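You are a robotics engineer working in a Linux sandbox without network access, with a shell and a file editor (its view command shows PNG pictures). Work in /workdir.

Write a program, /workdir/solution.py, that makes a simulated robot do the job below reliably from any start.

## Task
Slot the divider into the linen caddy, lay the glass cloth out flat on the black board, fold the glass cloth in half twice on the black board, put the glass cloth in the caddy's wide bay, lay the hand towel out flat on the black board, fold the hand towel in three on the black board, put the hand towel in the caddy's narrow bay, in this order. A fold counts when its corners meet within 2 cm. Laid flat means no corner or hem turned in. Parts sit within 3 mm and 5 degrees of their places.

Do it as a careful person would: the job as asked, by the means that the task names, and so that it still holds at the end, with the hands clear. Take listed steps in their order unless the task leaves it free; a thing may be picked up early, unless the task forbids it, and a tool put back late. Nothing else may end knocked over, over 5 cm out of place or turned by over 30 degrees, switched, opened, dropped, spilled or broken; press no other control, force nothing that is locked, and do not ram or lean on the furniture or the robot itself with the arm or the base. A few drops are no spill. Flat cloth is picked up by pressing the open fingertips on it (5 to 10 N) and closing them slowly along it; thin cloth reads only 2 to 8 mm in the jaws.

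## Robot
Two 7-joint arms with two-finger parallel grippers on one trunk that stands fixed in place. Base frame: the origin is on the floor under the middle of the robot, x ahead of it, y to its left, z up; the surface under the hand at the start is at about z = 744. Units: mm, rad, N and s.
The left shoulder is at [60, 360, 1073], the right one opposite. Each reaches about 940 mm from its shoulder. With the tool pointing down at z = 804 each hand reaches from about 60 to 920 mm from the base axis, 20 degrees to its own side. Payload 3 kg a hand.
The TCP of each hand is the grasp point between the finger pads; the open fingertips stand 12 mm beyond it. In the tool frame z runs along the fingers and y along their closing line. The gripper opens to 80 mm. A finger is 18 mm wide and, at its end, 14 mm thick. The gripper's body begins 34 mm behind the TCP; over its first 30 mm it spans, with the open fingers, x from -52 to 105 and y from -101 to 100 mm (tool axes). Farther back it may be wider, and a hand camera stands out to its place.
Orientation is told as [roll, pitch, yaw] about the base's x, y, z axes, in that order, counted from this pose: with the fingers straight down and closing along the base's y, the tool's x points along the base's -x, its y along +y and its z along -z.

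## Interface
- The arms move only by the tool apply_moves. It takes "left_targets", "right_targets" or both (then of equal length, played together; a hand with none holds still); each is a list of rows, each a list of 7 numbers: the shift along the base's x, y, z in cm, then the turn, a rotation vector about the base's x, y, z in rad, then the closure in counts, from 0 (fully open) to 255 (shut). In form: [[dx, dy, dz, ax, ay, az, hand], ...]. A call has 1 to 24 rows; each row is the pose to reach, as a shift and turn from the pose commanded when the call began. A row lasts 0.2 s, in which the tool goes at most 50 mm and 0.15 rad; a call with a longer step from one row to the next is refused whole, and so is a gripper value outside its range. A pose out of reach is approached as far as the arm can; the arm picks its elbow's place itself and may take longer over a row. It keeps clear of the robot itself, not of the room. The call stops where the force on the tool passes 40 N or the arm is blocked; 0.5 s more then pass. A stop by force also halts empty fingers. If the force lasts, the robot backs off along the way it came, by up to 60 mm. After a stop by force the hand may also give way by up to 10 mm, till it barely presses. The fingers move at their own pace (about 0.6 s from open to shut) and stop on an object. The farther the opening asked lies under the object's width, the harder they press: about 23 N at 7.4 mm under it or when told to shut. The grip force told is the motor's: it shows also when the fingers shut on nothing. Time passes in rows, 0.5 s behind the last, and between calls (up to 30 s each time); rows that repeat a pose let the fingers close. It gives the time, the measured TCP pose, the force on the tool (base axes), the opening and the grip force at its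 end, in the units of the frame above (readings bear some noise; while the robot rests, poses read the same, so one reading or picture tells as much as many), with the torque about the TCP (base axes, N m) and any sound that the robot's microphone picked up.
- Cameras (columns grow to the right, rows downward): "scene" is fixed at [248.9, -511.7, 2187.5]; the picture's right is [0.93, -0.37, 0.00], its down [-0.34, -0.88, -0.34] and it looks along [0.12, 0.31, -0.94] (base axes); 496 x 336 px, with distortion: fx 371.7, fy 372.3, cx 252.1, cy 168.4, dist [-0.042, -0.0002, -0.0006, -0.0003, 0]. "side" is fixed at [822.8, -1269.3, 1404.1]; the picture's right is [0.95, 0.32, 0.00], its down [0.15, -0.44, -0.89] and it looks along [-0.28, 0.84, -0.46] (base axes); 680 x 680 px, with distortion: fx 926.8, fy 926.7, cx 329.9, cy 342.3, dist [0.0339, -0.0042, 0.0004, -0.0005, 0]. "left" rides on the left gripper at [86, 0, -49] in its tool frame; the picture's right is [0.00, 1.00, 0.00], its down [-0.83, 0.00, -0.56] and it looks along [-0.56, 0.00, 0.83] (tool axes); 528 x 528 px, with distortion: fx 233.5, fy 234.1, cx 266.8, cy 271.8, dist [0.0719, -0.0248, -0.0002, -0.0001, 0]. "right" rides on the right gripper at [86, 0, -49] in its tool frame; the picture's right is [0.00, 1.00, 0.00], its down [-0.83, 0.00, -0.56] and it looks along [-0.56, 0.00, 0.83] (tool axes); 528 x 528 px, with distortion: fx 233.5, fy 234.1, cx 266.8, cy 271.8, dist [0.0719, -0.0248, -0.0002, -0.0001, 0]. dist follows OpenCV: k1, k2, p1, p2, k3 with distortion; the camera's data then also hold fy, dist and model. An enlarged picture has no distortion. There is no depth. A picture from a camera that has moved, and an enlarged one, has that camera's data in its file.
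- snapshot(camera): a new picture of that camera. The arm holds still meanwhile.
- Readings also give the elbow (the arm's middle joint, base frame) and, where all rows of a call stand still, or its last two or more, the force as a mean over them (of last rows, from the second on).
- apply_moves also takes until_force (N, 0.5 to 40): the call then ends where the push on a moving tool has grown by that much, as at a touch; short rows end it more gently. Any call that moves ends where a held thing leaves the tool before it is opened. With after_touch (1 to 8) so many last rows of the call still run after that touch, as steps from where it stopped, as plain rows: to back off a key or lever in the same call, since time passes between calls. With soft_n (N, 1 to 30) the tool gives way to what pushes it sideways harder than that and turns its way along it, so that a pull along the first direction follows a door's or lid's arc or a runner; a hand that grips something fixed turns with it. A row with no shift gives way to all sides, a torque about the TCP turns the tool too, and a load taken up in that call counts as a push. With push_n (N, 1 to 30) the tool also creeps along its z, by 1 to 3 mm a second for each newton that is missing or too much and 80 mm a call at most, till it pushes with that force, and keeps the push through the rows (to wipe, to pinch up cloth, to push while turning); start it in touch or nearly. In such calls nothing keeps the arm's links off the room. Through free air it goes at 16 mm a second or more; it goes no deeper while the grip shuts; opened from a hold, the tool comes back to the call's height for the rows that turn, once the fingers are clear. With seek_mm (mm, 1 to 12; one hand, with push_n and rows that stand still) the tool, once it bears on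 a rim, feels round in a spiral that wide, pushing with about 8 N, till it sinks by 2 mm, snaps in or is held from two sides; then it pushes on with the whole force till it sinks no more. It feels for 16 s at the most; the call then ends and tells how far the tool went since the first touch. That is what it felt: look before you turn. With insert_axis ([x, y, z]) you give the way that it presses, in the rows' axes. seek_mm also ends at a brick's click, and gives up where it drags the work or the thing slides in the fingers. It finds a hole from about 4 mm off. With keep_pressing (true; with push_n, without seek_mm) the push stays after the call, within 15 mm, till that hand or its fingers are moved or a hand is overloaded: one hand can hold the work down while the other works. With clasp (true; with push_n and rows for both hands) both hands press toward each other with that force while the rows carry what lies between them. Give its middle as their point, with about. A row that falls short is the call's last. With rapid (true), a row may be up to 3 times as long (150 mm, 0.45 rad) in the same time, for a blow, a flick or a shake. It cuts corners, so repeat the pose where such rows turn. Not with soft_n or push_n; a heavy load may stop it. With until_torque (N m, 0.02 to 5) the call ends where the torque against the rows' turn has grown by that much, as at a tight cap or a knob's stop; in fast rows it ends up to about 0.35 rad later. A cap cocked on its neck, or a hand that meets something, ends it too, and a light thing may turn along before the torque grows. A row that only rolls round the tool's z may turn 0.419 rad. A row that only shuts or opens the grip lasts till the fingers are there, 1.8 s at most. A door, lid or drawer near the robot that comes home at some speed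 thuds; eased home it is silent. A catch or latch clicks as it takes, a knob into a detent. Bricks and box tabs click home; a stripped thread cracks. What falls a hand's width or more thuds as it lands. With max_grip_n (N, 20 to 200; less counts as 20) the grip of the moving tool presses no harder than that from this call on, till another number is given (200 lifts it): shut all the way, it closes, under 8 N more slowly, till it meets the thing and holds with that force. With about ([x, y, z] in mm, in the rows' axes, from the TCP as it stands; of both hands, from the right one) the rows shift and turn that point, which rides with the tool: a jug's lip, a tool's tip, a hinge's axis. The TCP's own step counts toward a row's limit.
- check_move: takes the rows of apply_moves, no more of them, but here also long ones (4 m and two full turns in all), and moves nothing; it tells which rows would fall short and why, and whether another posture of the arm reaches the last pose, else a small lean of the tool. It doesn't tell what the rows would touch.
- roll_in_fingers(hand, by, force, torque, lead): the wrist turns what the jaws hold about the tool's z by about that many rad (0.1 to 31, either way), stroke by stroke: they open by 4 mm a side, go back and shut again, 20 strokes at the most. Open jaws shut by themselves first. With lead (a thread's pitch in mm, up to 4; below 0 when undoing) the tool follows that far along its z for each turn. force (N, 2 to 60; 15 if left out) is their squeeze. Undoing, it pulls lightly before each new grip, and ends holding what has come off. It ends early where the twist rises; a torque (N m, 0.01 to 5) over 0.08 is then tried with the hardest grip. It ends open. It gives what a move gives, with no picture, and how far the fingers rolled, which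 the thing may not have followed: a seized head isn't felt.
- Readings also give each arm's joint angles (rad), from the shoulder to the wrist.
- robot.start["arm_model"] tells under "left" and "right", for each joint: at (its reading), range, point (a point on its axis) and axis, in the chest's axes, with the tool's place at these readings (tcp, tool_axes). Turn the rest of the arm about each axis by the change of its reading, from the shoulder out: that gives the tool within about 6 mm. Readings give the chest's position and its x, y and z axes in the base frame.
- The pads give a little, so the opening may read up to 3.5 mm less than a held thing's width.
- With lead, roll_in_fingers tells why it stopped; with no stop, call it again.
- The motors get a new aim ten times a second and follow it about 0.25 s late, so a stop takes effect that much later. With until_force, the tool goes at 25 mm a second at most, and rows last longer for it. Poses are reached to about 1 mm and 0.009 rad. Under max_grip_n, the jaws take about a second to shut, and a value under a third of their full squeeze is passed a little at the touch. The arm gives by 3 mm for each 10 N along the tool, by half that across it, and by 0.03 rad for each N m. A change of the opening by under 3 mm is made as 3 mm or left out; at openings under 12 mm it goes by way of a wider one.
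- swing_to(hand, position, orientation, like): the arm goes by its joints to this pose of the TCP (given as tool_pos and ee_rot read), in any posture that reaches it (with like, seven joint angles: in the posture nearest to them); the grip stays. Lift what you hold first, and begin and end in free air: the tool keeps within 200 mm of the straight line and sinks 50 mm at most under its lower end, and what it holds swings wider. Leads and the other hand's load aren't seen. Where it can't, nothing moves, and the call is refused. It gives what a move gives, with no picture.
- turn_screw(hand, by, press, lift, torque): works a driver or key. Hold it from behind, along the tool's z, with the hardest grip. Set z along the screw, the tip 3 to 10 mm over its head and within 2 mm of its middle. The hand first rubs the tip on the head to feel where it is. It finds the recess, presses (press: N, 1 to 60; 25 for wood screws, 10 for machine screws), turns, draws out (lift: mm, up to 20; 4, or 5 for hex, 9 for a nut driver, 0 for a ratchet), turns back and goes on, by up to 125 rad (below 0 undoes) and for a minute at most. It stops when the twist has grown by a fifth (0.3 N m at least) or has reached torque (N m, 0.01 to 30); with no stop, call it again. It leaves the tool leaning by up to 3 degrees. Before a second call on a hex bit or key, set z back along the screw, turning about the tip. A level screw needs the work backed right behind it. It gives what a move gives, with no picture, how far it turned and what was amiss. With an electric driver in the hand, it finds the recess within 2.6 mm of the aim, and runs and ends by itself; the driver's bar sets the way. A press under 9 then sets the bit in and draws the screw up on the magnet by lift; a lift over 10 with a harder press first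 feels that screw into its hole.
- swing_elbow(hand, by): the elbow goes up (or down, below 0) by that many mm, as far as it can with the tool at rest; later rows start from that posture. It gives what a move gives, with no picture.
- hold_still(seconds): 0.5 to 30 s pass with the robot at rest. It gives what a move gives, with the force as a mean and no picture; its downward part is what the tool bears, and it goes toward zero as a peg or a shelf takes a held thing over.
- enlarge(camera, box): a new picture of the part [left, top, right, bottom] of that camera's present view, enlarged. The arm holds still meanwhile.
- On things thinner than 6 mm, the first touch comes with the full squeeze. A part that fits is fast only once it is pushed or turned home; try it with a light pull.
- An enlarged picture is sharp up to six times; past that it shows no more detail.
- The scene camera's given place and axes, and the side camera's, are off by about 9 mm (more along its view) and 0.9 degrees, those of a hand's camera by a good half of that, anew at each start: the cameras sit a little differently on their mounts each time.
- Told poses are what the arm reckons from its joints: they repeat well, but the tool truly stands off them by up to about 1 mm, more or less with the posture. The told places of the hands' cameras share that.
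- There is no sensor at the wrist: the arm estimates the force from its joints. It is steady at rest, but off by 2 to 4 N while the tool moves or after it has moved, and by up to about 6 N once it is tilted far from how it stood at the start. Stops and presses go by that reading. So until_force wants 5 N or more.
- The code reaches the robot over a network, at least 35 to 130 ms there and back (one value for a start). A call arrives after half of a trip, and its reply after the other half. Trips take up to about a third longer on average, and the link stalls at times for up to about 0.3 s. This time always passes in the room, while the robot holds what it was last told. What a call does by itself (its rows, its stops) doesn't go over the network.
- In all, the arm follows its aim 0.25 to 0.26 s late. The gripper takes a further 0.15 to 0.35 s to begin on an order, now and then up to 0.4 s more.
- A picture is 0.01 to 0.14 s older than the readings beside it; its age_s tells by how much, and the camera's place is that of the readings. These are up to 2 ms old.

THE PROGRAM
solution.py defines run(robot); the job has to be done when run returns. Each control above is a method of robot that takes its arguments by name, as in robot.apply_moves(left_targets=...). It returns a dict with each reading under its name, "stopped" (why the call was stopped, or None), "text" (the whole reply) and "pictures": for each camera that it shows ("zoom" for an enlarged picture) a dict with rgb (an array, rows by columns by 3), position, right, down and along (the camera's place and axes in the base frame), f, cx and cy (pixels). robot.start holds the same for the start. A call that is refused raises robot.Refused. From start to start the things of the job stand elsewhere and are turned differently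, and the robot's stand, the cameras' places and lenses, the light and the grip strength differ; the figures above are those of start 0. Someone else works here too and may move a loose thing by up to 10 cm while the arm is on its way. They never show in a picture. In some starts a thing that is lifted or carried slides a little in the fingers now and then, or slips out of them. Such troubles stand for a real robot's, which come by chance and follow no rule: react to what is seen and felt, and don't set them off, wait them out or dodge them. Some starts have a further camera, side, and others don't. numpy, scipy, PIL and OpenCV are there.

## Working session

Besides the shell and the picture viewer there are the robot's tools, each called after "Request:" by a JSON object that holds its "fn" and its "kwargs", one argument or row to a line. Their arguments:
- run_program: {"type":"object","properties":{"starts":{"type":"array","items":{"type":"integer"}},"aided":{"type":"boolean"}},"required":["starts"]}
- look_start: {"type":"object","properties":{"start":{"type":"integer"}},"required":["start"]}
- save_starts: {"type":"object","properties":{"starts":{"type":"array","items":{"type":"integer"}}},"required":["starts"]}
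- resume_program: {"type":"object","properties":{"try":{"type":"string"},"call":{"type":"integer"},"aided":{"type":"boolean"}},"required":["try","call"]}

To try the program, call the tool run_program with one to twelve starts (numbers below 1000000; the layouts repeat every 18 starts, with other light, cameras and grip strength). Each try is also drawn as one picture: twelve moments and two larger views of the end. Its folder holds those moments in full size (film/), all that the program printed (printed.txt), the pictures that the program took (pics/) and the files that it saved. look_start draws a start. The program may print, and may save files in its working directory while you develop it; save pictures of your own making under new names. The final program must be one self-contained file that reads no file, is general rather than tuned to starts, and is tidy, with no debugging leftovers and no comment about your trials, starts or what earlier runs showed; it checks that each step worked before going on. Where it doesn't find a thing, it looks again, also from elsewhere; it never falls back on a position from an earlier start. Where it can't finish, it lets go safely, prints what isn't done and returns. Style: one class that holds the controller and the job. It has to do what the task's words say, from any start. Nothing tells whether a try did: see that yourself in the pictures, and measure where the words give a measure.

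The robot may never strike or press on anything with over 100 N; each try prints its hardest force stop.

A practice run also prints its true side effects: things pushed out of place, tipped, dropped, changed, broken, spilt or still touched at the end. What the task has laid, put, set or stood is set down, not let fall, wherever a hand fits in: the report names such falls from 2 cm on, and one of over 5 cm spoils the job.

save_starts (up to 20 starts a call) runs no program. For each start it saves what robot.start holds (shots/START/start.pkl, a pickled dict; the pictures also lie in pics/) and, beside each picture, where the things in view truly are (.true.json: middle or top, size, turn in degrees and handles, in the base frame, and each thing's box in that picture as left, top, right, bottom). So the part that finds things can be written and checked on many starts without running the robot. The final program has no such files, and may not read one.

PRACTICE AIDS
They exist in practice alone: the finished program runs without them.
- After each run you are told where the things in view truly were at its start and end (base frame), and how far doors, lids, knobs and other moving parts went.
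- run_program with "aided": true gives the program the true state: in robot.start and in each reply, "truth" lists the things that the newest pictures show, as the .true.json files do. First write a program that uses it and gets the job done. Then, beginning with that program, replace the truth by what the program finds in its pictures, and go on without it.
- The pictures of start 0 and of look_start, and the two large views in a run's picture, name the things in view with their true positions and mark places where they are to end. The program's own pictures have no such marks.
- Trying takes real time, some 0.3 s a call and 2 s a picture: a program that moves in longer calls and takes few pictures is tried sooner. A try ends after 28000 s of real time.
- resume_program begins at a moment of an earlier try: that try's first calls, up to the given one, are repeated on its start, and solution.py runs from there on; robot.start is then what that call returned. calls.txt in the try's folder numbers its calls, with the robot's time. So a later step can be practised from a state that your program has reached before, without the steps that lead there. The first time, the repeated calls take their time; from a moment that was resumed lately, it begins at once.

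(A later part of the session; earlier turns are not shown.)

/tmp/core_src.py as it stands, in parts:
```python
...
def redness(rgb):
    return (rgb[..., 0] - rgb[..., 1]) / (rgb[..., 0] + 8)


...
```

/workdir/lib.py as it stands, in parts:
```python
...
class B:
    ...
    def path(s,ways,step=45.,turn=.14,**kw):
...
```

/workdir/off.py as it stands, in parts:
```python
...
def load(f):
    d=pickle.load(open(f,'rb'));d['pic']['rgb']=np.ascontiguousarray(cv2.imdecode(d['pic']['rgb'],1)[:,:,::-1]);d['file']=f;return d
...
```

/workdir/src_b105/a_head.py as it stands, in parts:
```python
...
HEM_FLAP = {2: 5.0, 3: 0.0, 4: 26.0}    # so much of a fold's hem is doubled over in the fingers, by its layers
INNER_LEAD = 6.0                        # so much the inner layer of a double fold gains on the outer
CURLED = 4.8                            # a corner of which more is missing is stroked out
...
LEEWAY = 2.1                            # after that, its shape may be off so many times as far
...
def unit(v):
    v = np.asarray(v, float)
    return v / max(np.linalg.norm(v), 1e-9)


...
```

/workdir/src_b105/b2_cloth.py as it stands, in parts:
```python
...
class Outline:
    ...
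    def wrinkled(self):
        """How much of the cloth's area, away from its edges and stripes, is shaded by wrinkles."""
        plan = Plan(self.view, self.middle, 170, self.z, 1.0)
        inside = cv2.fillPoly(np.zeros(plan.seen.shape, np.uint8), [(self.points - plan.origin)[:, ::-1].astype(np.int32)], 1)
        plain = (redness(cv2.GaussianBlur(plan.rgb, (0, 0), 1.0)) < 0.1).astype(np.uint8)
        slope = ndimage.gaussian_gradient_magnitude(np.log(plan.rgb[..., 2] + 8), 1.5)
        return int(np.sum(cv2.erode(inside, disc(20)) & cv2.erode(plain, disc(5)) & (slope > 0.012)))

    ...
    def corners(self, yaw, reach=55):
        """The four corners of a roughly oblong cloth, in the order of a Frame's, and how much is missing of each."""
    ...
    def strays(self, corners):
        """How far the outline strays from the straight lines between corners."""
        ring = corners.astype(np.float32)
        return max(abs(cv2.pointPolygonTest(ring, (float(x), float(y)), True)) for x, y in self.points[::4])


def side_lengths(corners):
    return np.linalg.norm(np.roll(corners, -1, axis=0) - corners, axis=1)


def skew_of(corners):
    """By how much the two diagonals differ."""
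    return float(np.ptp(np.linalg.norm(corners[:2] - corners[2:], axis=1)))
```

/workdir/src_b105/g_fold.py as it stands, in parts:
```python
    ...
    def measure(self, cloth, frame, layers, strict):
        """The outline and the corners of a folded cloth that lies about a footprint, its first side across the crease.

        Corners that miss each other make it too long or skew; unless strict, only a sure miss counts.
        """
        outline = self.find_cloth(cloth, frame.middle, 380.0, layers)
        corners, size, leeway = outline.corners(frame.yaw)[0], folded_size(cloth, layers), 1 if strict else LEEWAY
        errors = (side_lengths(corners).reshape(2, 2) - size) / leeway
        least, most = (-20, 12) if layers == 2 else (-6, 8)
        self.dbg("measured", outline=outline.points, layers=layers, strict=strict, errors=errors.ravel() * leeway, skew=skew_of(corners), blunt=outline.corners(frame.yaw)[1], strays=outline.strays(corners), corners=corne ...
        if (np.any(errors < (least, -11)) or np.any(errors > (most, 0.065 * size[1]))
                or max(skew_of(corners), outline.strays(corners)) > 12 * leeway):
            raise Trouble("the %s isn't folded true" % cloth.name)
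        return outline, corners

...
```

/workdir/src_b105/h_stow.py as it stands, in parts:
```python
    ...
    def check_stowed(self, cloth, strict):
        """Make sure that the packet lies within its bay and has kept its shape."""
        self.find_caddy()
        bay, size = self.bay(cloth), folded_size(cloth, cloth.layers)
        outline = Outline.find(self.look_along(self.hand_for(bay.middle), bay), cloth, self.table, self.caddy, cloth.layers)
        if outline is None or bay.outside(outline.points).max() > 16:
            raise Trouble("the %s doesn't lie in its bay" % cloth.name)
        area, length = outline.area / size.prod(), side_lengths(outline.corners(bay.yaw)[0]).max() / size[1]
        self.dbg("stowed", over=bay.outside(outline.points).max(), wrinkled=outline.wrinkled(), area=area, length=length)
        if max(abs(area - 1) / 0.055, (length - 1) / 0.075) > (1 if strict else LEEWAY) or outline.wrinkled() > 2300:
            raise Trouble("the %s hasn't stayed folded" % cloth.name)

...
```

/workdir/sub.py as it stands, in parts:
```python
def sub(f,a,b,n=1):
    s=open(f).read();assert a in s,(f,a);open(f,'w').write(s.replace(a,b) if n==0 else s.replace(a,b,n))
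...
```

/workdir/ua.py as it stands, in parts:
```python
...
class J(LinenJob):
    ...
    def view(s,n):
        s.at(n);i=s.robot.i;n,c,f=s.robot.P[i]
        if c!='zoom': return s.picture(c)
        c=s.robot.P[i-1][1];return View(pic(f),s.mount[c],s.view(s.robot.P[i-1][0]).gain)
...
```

```bash
cd /workdir && cat src/d_look.py; sed -n 150,304p src/c_motion.py
```

```text
    # ------------------------------------------------------------------ looking

    def picture(self, camera):
        """A new view, its colours scaled so that the board is neutral and the table's green reads 100."""
        view = View(self.robot.snapshot(camera=camera)["pictures"][camera], self.mount.get(camera), self.tint.get(camera, 1.0))
        if self.tint:
            rgb = view.rgb
            top = is_green(cv2.blur(rgb, (5, 5))) & prism_mask(view, self.table, TABLE_Z, TABLE_Z)
            if top.sum() > 200:
                view.gain = view.gain * 100 / np.percentile(rgb[top][:, 1], 60)
        return view

    def enlarged(self, camera, view, points, z, margin):
        """A closer view of the part of a view that holds these points."""
        pixels = np.vstack([view.pixels(points + margin * heading(a), z) for a in np.arange(8) * np.pi / 4])
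        box = np.concatenate([np.clip(pixels.min(axis=0), 0, view.size), np.clip(pixels.max(axis=0), 0, view.size)])
        reply = self.robot.enlarge(camera=camera, box=[int(v) for v in box])
        return View(reply["pictures"]["zoom"], self.mount.get(camera), view.gain)

    def view_pose(self, hand, target, height, twists=(0.0, 0.5, -0.5)):
        """A pose from which a hand's camera looks down on a place, and how far it has to stand off."""
        bearing = self.bearing(hand, target)
        for back in (0, -40, 40, -80, 80, -120, 120, -160, 160, 200, 240, 280, 320, 360, 400, 450, 500, 600):
            for tilt in (0.35, 0.2, 0.05):
                for yaw in bearing - SIDE[hand] * np.array(twists):
                    eye = target - heading(yaw) * height * np.tan(0.37 - tilt) - heading(bearing) * back
                    aside = back * np.cos(yaw - bearing) / height
                    pose = self.camera_pose(at_height(eye, BOARD_Z + height), yaw, tilt - 0.8 * np.arctan(aside))
                    if self.reaches(hand, pose):
                        return pose, float(np.linalg.norm(eye - target))
        raise Trouble("no view of a place from the %s hand" % hand)

    def look(self, hand, target, height, twists=(0.0, 0.5, -0.5)):
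        self.travel({hand: self.view_pose(hand, target, height, twists)[0]})
        return self.picture(hand)

    def overview(self):
        self.travel({})
        return self.picture("scene")

    def find_workplace(self):
        """Find table, board and caddy, and true up the hand cameras on the board's edges."""
        scene = self.overview()
        self.table, rough, self.caddy = survey(scene)
        for hand, place in (("right", (550, -350)), ("right", (550, -650)), ("left", (550, 100))):
            if rough is None or self.caddy is None:
                table, board, caddy = survey(self.look(hand, np.array(place), 560))
                self.table, rough, self.caddy = self.table or table, rough or board, self.caddy or caddy
        if rough is None or self.caddy is None:
            raise Trouble("the board or the caddy isn't seen")
        shots = [(hand, self.robot.start["pictures"][hand]) for hand in HANDS]
        for hand, offset, height, twist in (("left", (0, 0), 430, 0.0), ("left", (-170, 170), 230, 1.2),
                                            ("left", (60, 190), 260, -1.0), ("right", (0, 0), 430, 0.0),
                                            ("right", (-170, 130), 220, 1.4), ("right", (170, -170), 220, 2.4),
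                                            ("right", (170, -170), 220, -1.2)):
            shots.append((hand, self.look(hand, rough.world(offset), height, (twist,)).picture))
        self.tint = {hand: tint_of([View(p, self.mount[hand]) for h, p in shots if h == hand], rough) for hand in HANDS}
        self.tint["scene"] = tint_of([scene], rough)
        self.board, self.mount, misfit = calibrate(shots, rough, self.mount, self.tint)
        self.log("calibrated", self.board, misfit, self.tint)
        if misfit > 1:
            raise Trouble("the board's edges aren't seen clearly")
        shift = self.board.corners()[2] - rough.corners()[2]
        self.table = self.table._replace(middle=self.table.middle + shift, yaw=self.board.yaw)
        self.caddy = self.squared(self.caddy._replace(middle=self.caddy.middle + shift))

    @staticmethod
    def squared(caddy):
        """A rough footprint of the caddy with its true size, the first side along the slot."""
        return caddy.facing(caddy.yaw + np.pi / 2 * np.argmin(caddy.size))._replace(size=CADDY_SIZE)

    def level(self, xy, margin=0.0):
        """The height of what lies under the highest of some points."""
        return BOARD_Z if np.min(self.board.outside(xy)) < margin else TABLE_Z

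    def hand_for(self, xy):
        return min(HANDS, key=lambda hand: np.linalg.norm(xy - self.shoulder[hand][:2]))

    def above(self, hand, frame, z, yaw=None):
        """The pose over a thing's middle with the jaws across its first side, as near to a yaw as can be."""
        yaw = self.bearing(hand, frame.middle) - 0.5 * SIDE[hand] if yaw is None else yaw
        at = at_height(frame.middle, z)
        return Pose(at, min(self.yaws(hand, at, frame.yaw), key=lambda y: abs(y - yaw)), 80.0, self.lean_for(hand, at))

    def look_along(self, hand, frame):
        """A view from over a thing's first axis that shows both its ends."""
        pose = self.above(hand, frame, RIM_Z + 270)
        at = pose.at - at_height(50 * heading(pose.yaw), 0.0)
        self.travel({hand: pose._replace(at=at, lean=self.lean_for(hand, at))})
        return self.picture(hand)

    def find_caddy(self):
        """Measure the caddy from straight above; returns the view."""
        for attempt in range(5):
            view = self.look_along(self.hand_for(self.caddy.middle), self.caddy)
            caddy, support = fit_box(view, self.caddy, (110.0, 40.0, 10.0, 4.0), CADDY_LOOKS)
            self.log("caddy", caddy, support.tolist())
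            moved = np.linalg.norm(caddy.middle - self.caddy.middle)
            if support.max(axis=1).min() >= 10:
                self.caddy = caddy
                if moved < 25 and (support.min() >= 6 or attempt > 1):
                    return view
            else:
                self.caddy = self.squared(survey(self.overview())[2] or self.caddy)
        raise Trouble("the caddy isn't seen clearly")

    def find_cloth(self, cloth, near=None, height=470.0, layers=1):
        """The cloth's outline, seen from above by a hand; it is sought near a place first, then everywhere."""
        places = [near, None] + [self.table.world((x, y)) for y in (450, 0, -450) for x in (-120, 120)]
        for place in places[near is None:]:
            if place is None:
                rough = Outline.find(self.overview(), cloth, self.table, self.caddy)
                if rough is None:
                    continue
                place = rough.middle
            for rise in (0.0, 50.0, 90.0):
                hand = min(HANDS, key=lambda h: self.view_pose(h, place, height + rise)[1]
                           + 0.05 * np.linalg.norm(place - self.shoulder[h][:2]))
                view = self.look(hand, place, height + rise)
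                outline = Outline.find(view, cloth, self.table, self.caddy, layers)
                other = Outline.find(view, HAND_TOWEL, self.table, self.caddy) if cloth is GLASS_CLOTH else None
                if other and (other.whole or self.heap is None):
                    self.heap = Frame.around(other.points)
                if outline is None:
                    break
                place = Frame.around(outline.points).middle
                if outline.whole:
                    close = self.enlarged(hand, view, outline.points, BOARD_Z, 25.0)
                    return Outline.find(close, cloth, self.table, self.caddy, layers) or outline
        raise Trouble("the %s isn't seen" % cloth.name)
                for at, aim, gap in poses]
        self.state = self.robot.apply_moves(**options)
        for hand, poses in rows.items():
            self.opening[hand] = poses[-1][2]
            self.sunk[hand] = GIVE * max(self.push(hand), 0) * ("push_n" in options and not self.state["stopped"])
        return self.state["stopped"]

    def leg(self, hand, start, end, count):
        """Rows that lead from one pose to the next."""
        rest = start.lean - self.lean_for(hand, start.at) if end.lean is None else None
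        rows = []
        for t in np.arange(count + 1) / count:
            at = start.at + t * (end.at - start.at)
            if end.lean is None:
                lean = self.lean_for(hand, at) + (1 - t) * rest
            else:
                lean = start.lean + t * (end.lean - start.lean)
            rows.append((at, tool_axes(start.yaw + t * (end.yaw - start.yaw), lean), end.opening))
        return rows, end._replace(lean=lean)

    def move(self, stages, pace=44.0, **options):
        """Lead hands through stages of {hand: pose}, at so many mm a row. Returns why it stopped, if it did."""
        rapid = pace > 46
        turn_pace = 0.36 if rapid else 0.135
        now = {hand: self.pose(hand) for hand in stages[0]}
        rows = {hand: [] for hand in now}
        for stage in stages:
            goals = {hand: Pose(now[hand].at if goal.at is None else np.asarray(goal.at, float),
                                now[hand].yaw if goal.yaw is None else goal.yaw,
                                now[hand].opening if goal.opening is None else goal.opening, goal.lean)
                     for hand, goal in stage.items()}
            count = max(1, *(int(np.ceil(np.linalg.norm(goals[h].at - now[h].at) / pace)) for h in now))
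            while True:
                legs = {hand: self.leg(hand, now[hand], goals[hand], count) for hand in now}
                widest = max(np.linalg.norm(turn_between(a[1], b[1]))
                             for part, _ in legs.values() for a, b in zip(part, part[1:]))
                if widest <= turn_pace:
                    break
                count = max(count + 1, int(count * widest / turn_pace))
            for hand, (part, now[hand]) in legs.items():
                rows[hand] += part[1:]
        if rapid:
            options["rapid"] = True
        return self.play(rows, **options)

    def play(self, rows, **options):
        """Play any number of rows; two hands whose arms meet lean apart and go on. Returns why it stopped, if it did."""
        splays = 3 * (len(rows) > 1)
        while all(rows.values()):
            stopped = self.apply({hand: rows[hand][:24] for hand in rows}, **options)
            misses = np.max([[np.linalg.norm(self.tcp(hand) - at) for at, _, _ in rows[hand][:24]] for hand in rows], axis=0)
            reached = 24 if misses[-1] < 12 else np.argmin(misses)
            rows = {hand: rows[hand][reached:] for hand in rows}
            if splays and (stopped or reached < 24) and "other arm" in self.state["text"]:
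                splays -= 1
                self.log("SPLAY", reached)
                for hand in rows:
                    tilt = turn(lean_toward(0.1 * unit((self.tcp(OTHER[hand]) - self.tcp(hand))[:2])))
                    here = self.tcp(hand), self.axes(hand), self.opening[hand]
                    rows[hand] = [(at, tilt @ axes, gap) for at, axes, gap in [here] + rows[hand]]
            elif stopped or not reached:
                return stopped or "fell short"
        return None

    def go(self, stages, pace=44.0):
        """A move that has to arrive."""
        stopped = self.move(stages, pace)
        if stopped:
            raise Trouble("a move ended early: %s" % stopped)

    def in_place(self, hand, openings, lean=np.zeros(3)):
        """Rows in which a hand stays where it is, but for leaning further and working its fingers."""
        axes = self.axes(hand)
        return [(self.tcp(hand) + self.sunk[hand] * axes[:, 2], turn(lean) @ axes, gap) for gap in openings]

    def grip(self, hands, openings, **options):
        return self.apply({hand: self.in_place(hand, openings) for hand in hands}, **options)

    def rest_pose(self, hand):
        at = at_height(self.shoulder[hand][:2] + 400 * heading(0.75 * SIDE[hand]), 1080)
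        return Pose(at, 0.0, 80.0, np.zeros(3))

    @staticmethod
    def camera_pose(eye, yaw, tilt):
        """The pose that puts a hand's camera at a place, the fingers tilted back under it by an angle."""
        lean = lean_toward(-heading(yaw) * tilt)
        return Pose(eye - tool_axes(yaw, lean) @ CAMERA_MOUNT, yaw, 80.0, lean)

    def route_gap(self, stages):
        """The least clearance between the arms on the way through pairs of poses."""
        return min(self.arm_gap({h: Pose(*(p + t * (q - p) for p, q in zip(a[h], b[h]))) for h in HANDS})
                   for a, b in zip(stages, stages[1:]) for t in np.linspace(0, 1, 10))

    def route(self, goals):
        """The stages that lead both hands to their poses by way of free air and clear of each other."""
        def lifted(poses, apart):
            across = at_height(unit((poses["left"].at - poses["right"].at)[:2]), 0.0)
            moved = {}
            for hand, pose in poses.items():
                pose = self.uncramped(hand, pose._replace(at=at_height(pose.at, max(pose.at[2], TRAVEL_Z))))
                aside = pose._replace(at=pose.at + SIDE[hand] * apart * across)
                moved[hand] = aside if self.reaches(hand, aside) else pose
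            return moved

        def parked(hand, pose):
            rest = self.rest_pose(hand)
            return rest._replace(yaw=self.bearing(hand, rest.at) + pose.yaw - self.bearing(hand, pose.at))

        now = {hand: self.pose(hand) for hand in HANDS}
        first, last, out, back = lifted(now, 0), lifted(goals, 0), lifted(now, 90), lifted(goals, 90)
        detours = [[], [back], [out], [out, back]] + [[{**first, h: back[h]}, back] for h in HANDS]
        detours.append([out] + [{h: parked(h, poses[h]) for h in HANDS} for poses in (now, goals)] + [back])
        wanted = min(50, self.arm_gap(first) - 3, self.arm_gap(last) - 3)
        detour = next((d for d in detours if self.route_gap([first, *d, last]) > wanted), detours[-1])
        stages = [first] * int(min(p.at[2] for p in now.values()) < TRAVEL_Z - 30) + detour + [last]
        return stages + [goals] * int(min(p.at[2] for p in goals.values()) < TRAVEL_Z)

    def travel(self, goals):
        """Take empty hands to poses; a hand without one is parked. Returns why it stopped, if it did.

        Arms that get stuck at the edge of their reach are eased toward its middle, one by one, and try again.
        """
        self.untwist()
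        goals = {hand: goals.get(hand) or self.rest_pose(hand) for hand in HANDS}
        stopped = self.move(self.route(goals), 100.0)
        if stopped != "fell short" or self.distance_from(goals) < 40:
            return stopped
        for hand in HANDS:
            out = (self.tcp(hand) - self.shoulder[hand])[:2]
            self.move([self.shifted([hand], at_height(45 * np.sign(480 - np.linalg.norm(out)) * unit(out), 20.0))])
        return self.move(self.route(goals), 100.0)

    def distance_from(self, poses):
        return max(np.linalg.norm(self.tcp(hand) - pose.at) for hand, pose in poses.items())

    def untwist(self):
        """Bring back an elbow that has swung aside or a wrist that has turned over, where the hand is in free air."""
        for hand in HANDS:
            pose, angles = self.pose(hand), self.state[hand + "_joint angles"]
            ahead = heading(self.bearing(hand, pose.at))
            elbow = self.state[hand + "_elbow"] - self.shoulder[hand]
            aside = elbow[:2] @ normal_of(unit(self.wrist(hand, pose.at, self.axes(hand)[:, 2])[:2]))
            if pose.at[2] > BOARD_Z + 100 and (abs(aside) > 110 or abs(angles[2]) > 1.0 or abs(angles[4]) > 1.4):
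                base = -SIDE[hand] * angle_of(ahead)
                like = [base, np.arctan2(elbow[:2] @ ahead, elbow[2]) - 0.255, 0.0, angles[3], 0.0, abs(angles[5]),
                        base + SIDE[hand] * pose.yaw]
                upright = Rotation.from_matrix(tool_axes(pose.yaw, self.lean_for(hand, pose.at)) @ TOOL_DOWN)
                self.log("untwist", hand, aside, angles)
                try:
                    self.state = self.robot.swing_to(hand=hand, position=pose.at.tolist(), like=[float(a) for a in like],
                                                     orientation=upright.as_euler("xyz").tolist())
                except self.robot.Refused:
                    self.log("UNTWIST REFUSED")
                    continue
                self.log("untwisted", self.state[hand + "_joint angles"])
```

```bash
cd /workdir && cat > /tmp/p.py <<'EOF'
import sys
sys.path.insert(0,'/workdir'); from sub import *
sub('src/b2_cloth.py','''        return max(abs(cv2.pointPolygonTest(ring, (float(x), float(y)), True)) for x, y in self.points[::4])
''','''        return max(abs(cv2.pointPolygonTest(ring, (float(x), float(y)), True)) for x, y in self.points[::4])

    def hem_depth(self, corner, along, inward):
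        """How far inside one edge, next to a corner, the innermost hem runs that shows; its stripe may give it away."""
        runs, depths, slants = np.arange(-12, 12)[:, None] + 0.5, np.arange(-6, 44, 0.5), np.linspace(-0.35, 0.35, 15)
        grids = corner + (31.5 + runs[..., None]) * along + (depths + slants[:, None, None] * runs)[..., None] * inward
        colours = np.array([self.view.colours(grid, self.z) for grid in grids])
        lines = np.abs(np.median(ndimage.gaussian_filter1d(np.log(colours[..., 2] + 8), 1.5, order=2), axis=1))
        plain = lines.max(axis=0)
        last = max(np.flatnonzero((plain > 0.007) & (plain == ndimage.maximum_filter1d(plain, 13))), default=0)
        slant = lines[:, last].argmax()
        striped = np.median(redness(colours[slant, :, max(last - 14, 0):max(last - 4, 1)]), axis=0).max() > 0.3
        return max(depths[last] - 15.5 * slants[slant] - STRIPE * striped, 0.0)

    def shortfall(self, corners):
        """How far an upper layer of the glass cloth is seen to miss a corner."""
        ways = [(at, unit(corners[k - 1] - at), unit(corners[k - 3] - at)) for k, at in enumerate(corners)]
        return max(np.hypot(self.hem_depth(at, one, two), self.hem_depth(at, two, one)) for at, one, two in ways)
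''')
sub('src/a_head.py','''INNER_LEAD = 6.0 ''','''STRIPE = 11.5                           # so far the glass cloth's stripes reach in from its hems
INNER_LEAD = 6.0 ''')
sub('src/g_fold.py','''                or max(skew_of(corners), outline.strays(corners)) > 12 * leeway):
''','''                or max(skew_of(corners), outline.strays(corners)) > 12 * leeway
                or layers == 4 and outline.shortfall(corners) > 15.5 * leeway):
''')
sub('src/g_fold.py','''strays=outline.strays(corners), corners''','''strays=outline.strays(corners), short=float(outline.shortfall(corners)), corners''')
sub('src/h_stow.py','''        if max(abs(area - 1) / 0.055, (length - 1) / 0.075) > (1 if strict else LEEWAY) or outline.wrinkled() > 2300:''',
'''        if max(abs(area - 1) / 0.055, (length - 1) / 0.075, outline.wrinkled() / 1050) > (1 if strict else LEEWAY):''')
EOF
python3 /tmp/p.py; cat sub.py; ls runs/105_start147 ; ls runs/105_start147/pics | tail -60 | grep png | tr '\n' ' '; tail -75 runs/105_start147/calls.txt | cut -c1-170
```

```text
def sub(f,a,b,n=1):
    s=open(f).read();assert a in s,(f,a);open(f,'w').write(s.replace(a,b) if n==0 else s.replace(a,b,n))
def rep(f,name,new):
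    """replace a def (method or function) by name"""
    import re
    s=open(f).read();m=re.search(r'^( *)def %s\(.*?(?=^\1(?:def |@|# ---|class )|^(?:def|class|#) |\Z)'%name,s,re.S|re.M);assert m,(f,name)
    tail=re.search(r'\n*\Z',m.group(0)).group(0)
    open(f,'w').write(s[:m.start()]+(new.strip('\n')+tail if new.strip() else '')+s[m.end():])
calls.txt
film
film.png
pics
printed.txt
solution.py
409_right.png 411_right.png 413_scene.png 415_left.png 417_left.png 419_right.png 422_right.png 424_right.png 426_right.png 428_scene.png 430_left.png 432_left.png 434_right.png 436_right.png 438_right.png 440_right.png 442_scene.png 444_left.png 446_left.png 448_right.png 450_right.png 452_right.png 454_right.png 456_scene.png 458_left.png 460_left.png 462_right.png 464_right.png 466_right.png 468_right.png 351 620.8 s snapshot
352 623.0 s apply_moves
353 623.1 s snapshot
354 625.8 s apply_moves
355 625.9 s snapshot
356 628.9 s apply_moves
357 629.0 s snapshot
358 631.1 s apply_moves
359 631.2 s snapshot
360 634.0 s apply_moves
361 634.1 s snapshot
362 636.2 s apply_moves
363 636.3 s snapshot
364 638.1 s apply_moves
365 638.2 s snapshot
366 640.3 s apply_moves
367 640.4 s snapshot
368 643.0 s apply_moves
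369 643.1 s snapshot
370 646.1 s apply_moves
371 646.2 s snapshot
372 648.2 s apply_moves
373 648.3 s snapshot
374 651.1 s apply_moves
375 651.2 s snapshot
376 654.0 s swing_to
377 655.3 s apply_moves
378 655.4 s snapshot
379 658.2 s apply_moves
380 658.3 s snapshot
381 660.4 s apply_moves
382 660.5 s snapshot
383 663.1 s apply_moves
384 663.2 s snapshot
385 666.3 s apply_moves
386 666.4 s snapshot
387 668.5 s apply_moves
388 668.6 s snapshot
389 672.1 s apply_moves
390 672.2 s snapshot
391 674.3 s apply_moves
392 674.4 s snapshot
393 677.0 s apply_moves
394 677.1 s snapshot
395 679.3 s apply_moves
396 679.4 s snapshot
397 681.4 s apply_moves
398 681.5 s snapshot
399 684.5 s apply_moves
400 684.6 s snapshot
401 686.7 s apply_moves
402 686.8 s snapshot
403 689.7 s apply_moves
404 689.8 s snapshot
405 691.1 s apply_moves
406 691.2 s snapshot
407 693.9 s apply_moves
408 694.0 s snapshot
409 695.5 s apply_moves
410 695.6 s snapshot
411 698.3 s apply_moves
412 698.4 s snapshot
413 701.4 s apply_moves
414 701.5 s snapshot
415 703.6 s apply_moves
416 703.7 s snapshot
417 707.1 s apply_moves
418 707.2 s snapshot
419 709.3 s apply_moves
420 709.4 s snapshot
421 711.3 s apply_moves
422 711.4 s snapshot
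423 712.8 s apply_moves
424 712.9 s snapshot
425 715.6 s apply_moves
```

```bash
cd /workdir && grep -h "DBG stowed" runs/10[1-4]_*/log.txt runs/099_*/log.txt | python3 -c "
import sys,re,ast,numpy as np
R=[]
for l in sys.stdin:
    m=re.search(r'(\{.*\}) (\[\[.*\]\])',l)
    d=eval(m.group(1).replace('np.float64',''));C=np.array(eval(m.group(2)))[:,:2];D=np.linalg.norm(C[:,None]-C,axis=2)
    R.append((D.max()>200,d['wrinkled'],round(D.max()),d['area'],d['length']))
for r in sorted(R): print(r)
" | column -c 200; cat pp.py
```

```text
import sys,glob,cv2,numpy as np,os
# pp.py cols size run:name-or-range ...
cols,size=int(sys.argv[1]),int(sys.argv[2]);T=[]
for a in sys.argv[3:]:
    r,sel,*kind=a.split(':');fs=sorted(glob.glob('runs/*%s/pics/*.png'%r),key=lambda f:int(os.path.basename(f).split('_')[0]))
    for part in sel.split(','):
        lo,hi=(list(map(int,part.split('-')))*2)[:2] if '-' in part else (int(part),int(part))
        for f in fs:
            n=int(os.path.basename(f).split('_')[0])
            if lo<=n<=hi and (not kind or kind[0] in os.path.basename(f)):
                im=cv2.imread(f);s=size/max(im.shape[:2]);im=cv2.resize(im,None,fx=s,fy=s,interpolation=cv2.INTER_AREA);t=np.zeros((size,size,3),np.uint8);t[:im.shape[0],:im.shape[1]]=im[:size,:size]
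                cv2.putText(t,r[-3:]+' '+os.path.basename(f)[:-4],(3,13),0,.42,(0,255,255),1);T.append(t)
T+=[T[0]*0]*(-len(T)%cols);cv2.imwrite('view/a.png',np.vstack([np.hstack(T[i:i+cols]) for i in range(0,len(T),cols)]));print(len(T))bash: column: command not found
Traceback (most recent call last):
  File "<string>", line 6, in <module>
    d=eval(m.group(1).replace('np.float64',''));C=np.array(eval(m.group(2)))[:,:2];D=np.linalg.norm(C[:,None]-C,axis=2)
  File "<string>", line 1, in <module>
NameError: name 'array' is not defined. Did you forget to import 'array'?
```

```bash
cd /workdir && python3 - <<'EOF'
import glob,pickle,numpy as np
R=[]
for f in sorted(glob.glob('runs/10[1-4]_*/d*_stowed.pkl')+glob.glob('runs/099_*/d*_stowed.pkl')):
    try: d=pickle.load(open(f,'rb'))
    except Exception as e: continue
    if 'wrinkled' not in d or not d['truth']: continue
    C=np.array(d['truth']['own_corners'])[:,:2];D=np.linalg.norm(C[:,None]-C,axis=2)
    R.append((d['truth']['name'][0],d['wrinkled'],int(D.max()),round(float(d.get('area',0)),2),round(float(d.get('length',0)),2)))
print(*sorted(R),sep=' ')
EOF
sed -n '292,352p' runs/105_start147/calls.txt | tr '\n' ';'; rm -f view/a.png; python3 pp.py 5 380 105_start147:292-345
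```

```text
('g', 0, 38, 1.02, 1.05) ('g', 13, 26, 1.0, 0.0) ('g', 22, 17, 0.99, 0.0) ('g', 23, 26, 1.03, 1.06) ('g', 136, 20, 1.01, 1.02) ('g', 172, 15, 0.95, 1.01) ('g', 226, 32, 0.87, 0.95) ('g', 237, 17, 1.08, 1.07) ('g', 355, 36, 1.0, 1.05) ('g', 364, 33, 1.0, 1.03) ('g', 403, 17, 1.0, 0.0) ('g', 437, 16, 1.03, 0.0) ('g', 459, 17, 1.0, 0.0) ('g', 512, 20, 0.95, 0.0) ('g', 532, 14, 0.99, 0.0) ('g', 540, 28, 0.99, 1.04) ('g', 750, 9, 0.99, 1.05) ('g', 763, 23, 1.01, 0.0) ('g', 1166, 26, 0.95, 0.0) ('g', 1210, 29, 0.96, 1.01) ('g', 2144, 13, 0.92, 0.0) ('g', 2511, 184, 0.99, 0.0) ('g', 2595, 180, 1.03, 0.0) ('g', 4503, 133, 0.96, 1.06) ('h', 0, 259, 1.01, 1.01) ('h', 13, 266, 1.04, 1.1) ('h', 29, 267, 1.01, 0.0) ('h', 42, 267, 0.99, 0.0) ('h', 60, 274, 1.06, 0.0) ('h', 91, 268, 1.02, 0.0) ('h', 140, 262, 1.03, 0.0) ('h', 171, 260, 1.02, 0.0) ('h', 422, 251, 0.98, 0.0) ('h', 529, 257, 0.95, 1.01) ('h', 684, 260, 1.0, 1.07) ('h', 784, 261, 1.01, 1.06) ('h', 875, 249, 0.98, 0.0) ('h', 890, 252, 0.98, 1.08) ('h', 1524, 263, 1.0, 0.0) ('h', 2135, 259, 1.0, 1.13)
292 543.7 s apply_moves;293 544.6 s apply_moves;294 545.9 s apply_moves;295 549.3 s apply_moves;296 549.6 s snapshot;297 552.6 s apply_moves;298 552.7 s snapshot;299 555.8 s apply_moves;300 555.9 s snapshot;301 557.2 s apply_moves;302 557.3 s snapshot;303 560.9 s apply_moves;304 561.0 s snapshot;305 562.4 s apply_moves;306 562.5 s snapshot;307 565.3 s apply_moves;308 565.4 s snapshot;309 567.5 s apply_moves;310 567.6 s snapshot;311 569.6 s apply_moves;312 569.7 s snapshot;313 572.9 s apply_moves;314 573.0 s snapshot;315 575.1 s apply_moves;316 575.2 s snapshot;317 578.1 s apply_moves;318 578.2 s snapshot;319 580.2 s apply_moves;320 580.4 s snapshot;321 583.0 s apply_moves;322 583.2 s snapshot;323 584.6 s apply_moves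;324 584.7 s snapshot;325 587.4 s apply_moves;326 587.5 s snapshot;327 590.8 s apply_moves;328 590.9 s snapshot;329 592.1 s apply_moves;330 592.2 s snapshot;331 595.9 s apply_moves;332 596.0 s snapshot;333 598.2 s apply_moves;334 598.3 s snapshot;335 600.9 s apply_moves;336 601.0 s snapshot;337 603.1 s apply_moves;338 603.2 s snapshot;339 605.9 s apply_moves;340 606.0 s snapshot;341 609.0 s apply_moves;342 609.0 s snapshot;343 611.9 s swing_to;344 613.3 s apply_moves;345 613.4 s snapshot;346 616.3 s apply_moves;347 616.4 s snapshot;348 617.9 s apply_moves;349 618.0 s snapshot;350 620.7 s apply_moves;351 620.8 s snapshot;352 623.0 s apply_moves;15
```

View /workdir/view/a.png

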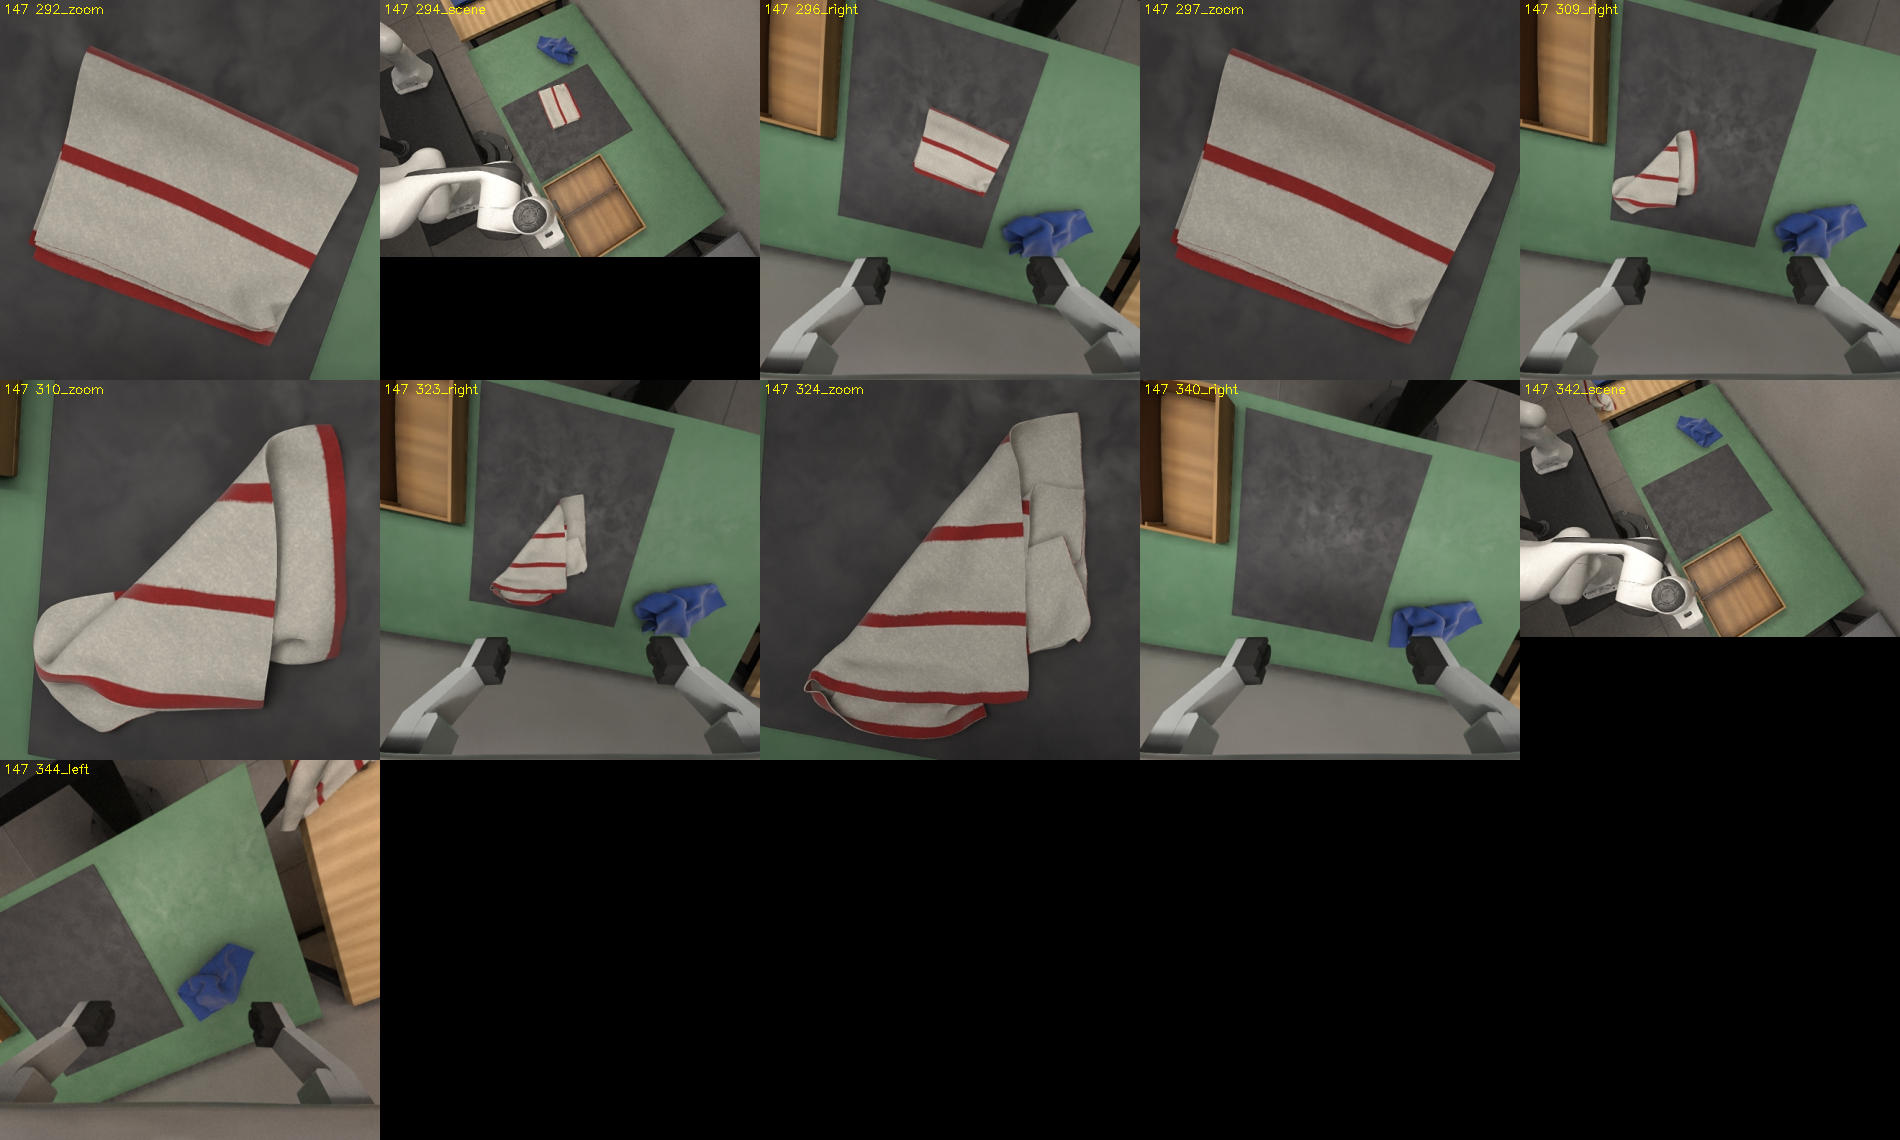

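```bash
cd /workdir && rm -f view/a.png; python3 pp.py 10 190 105_start153:1-2000:zoom
```

```text
70
```

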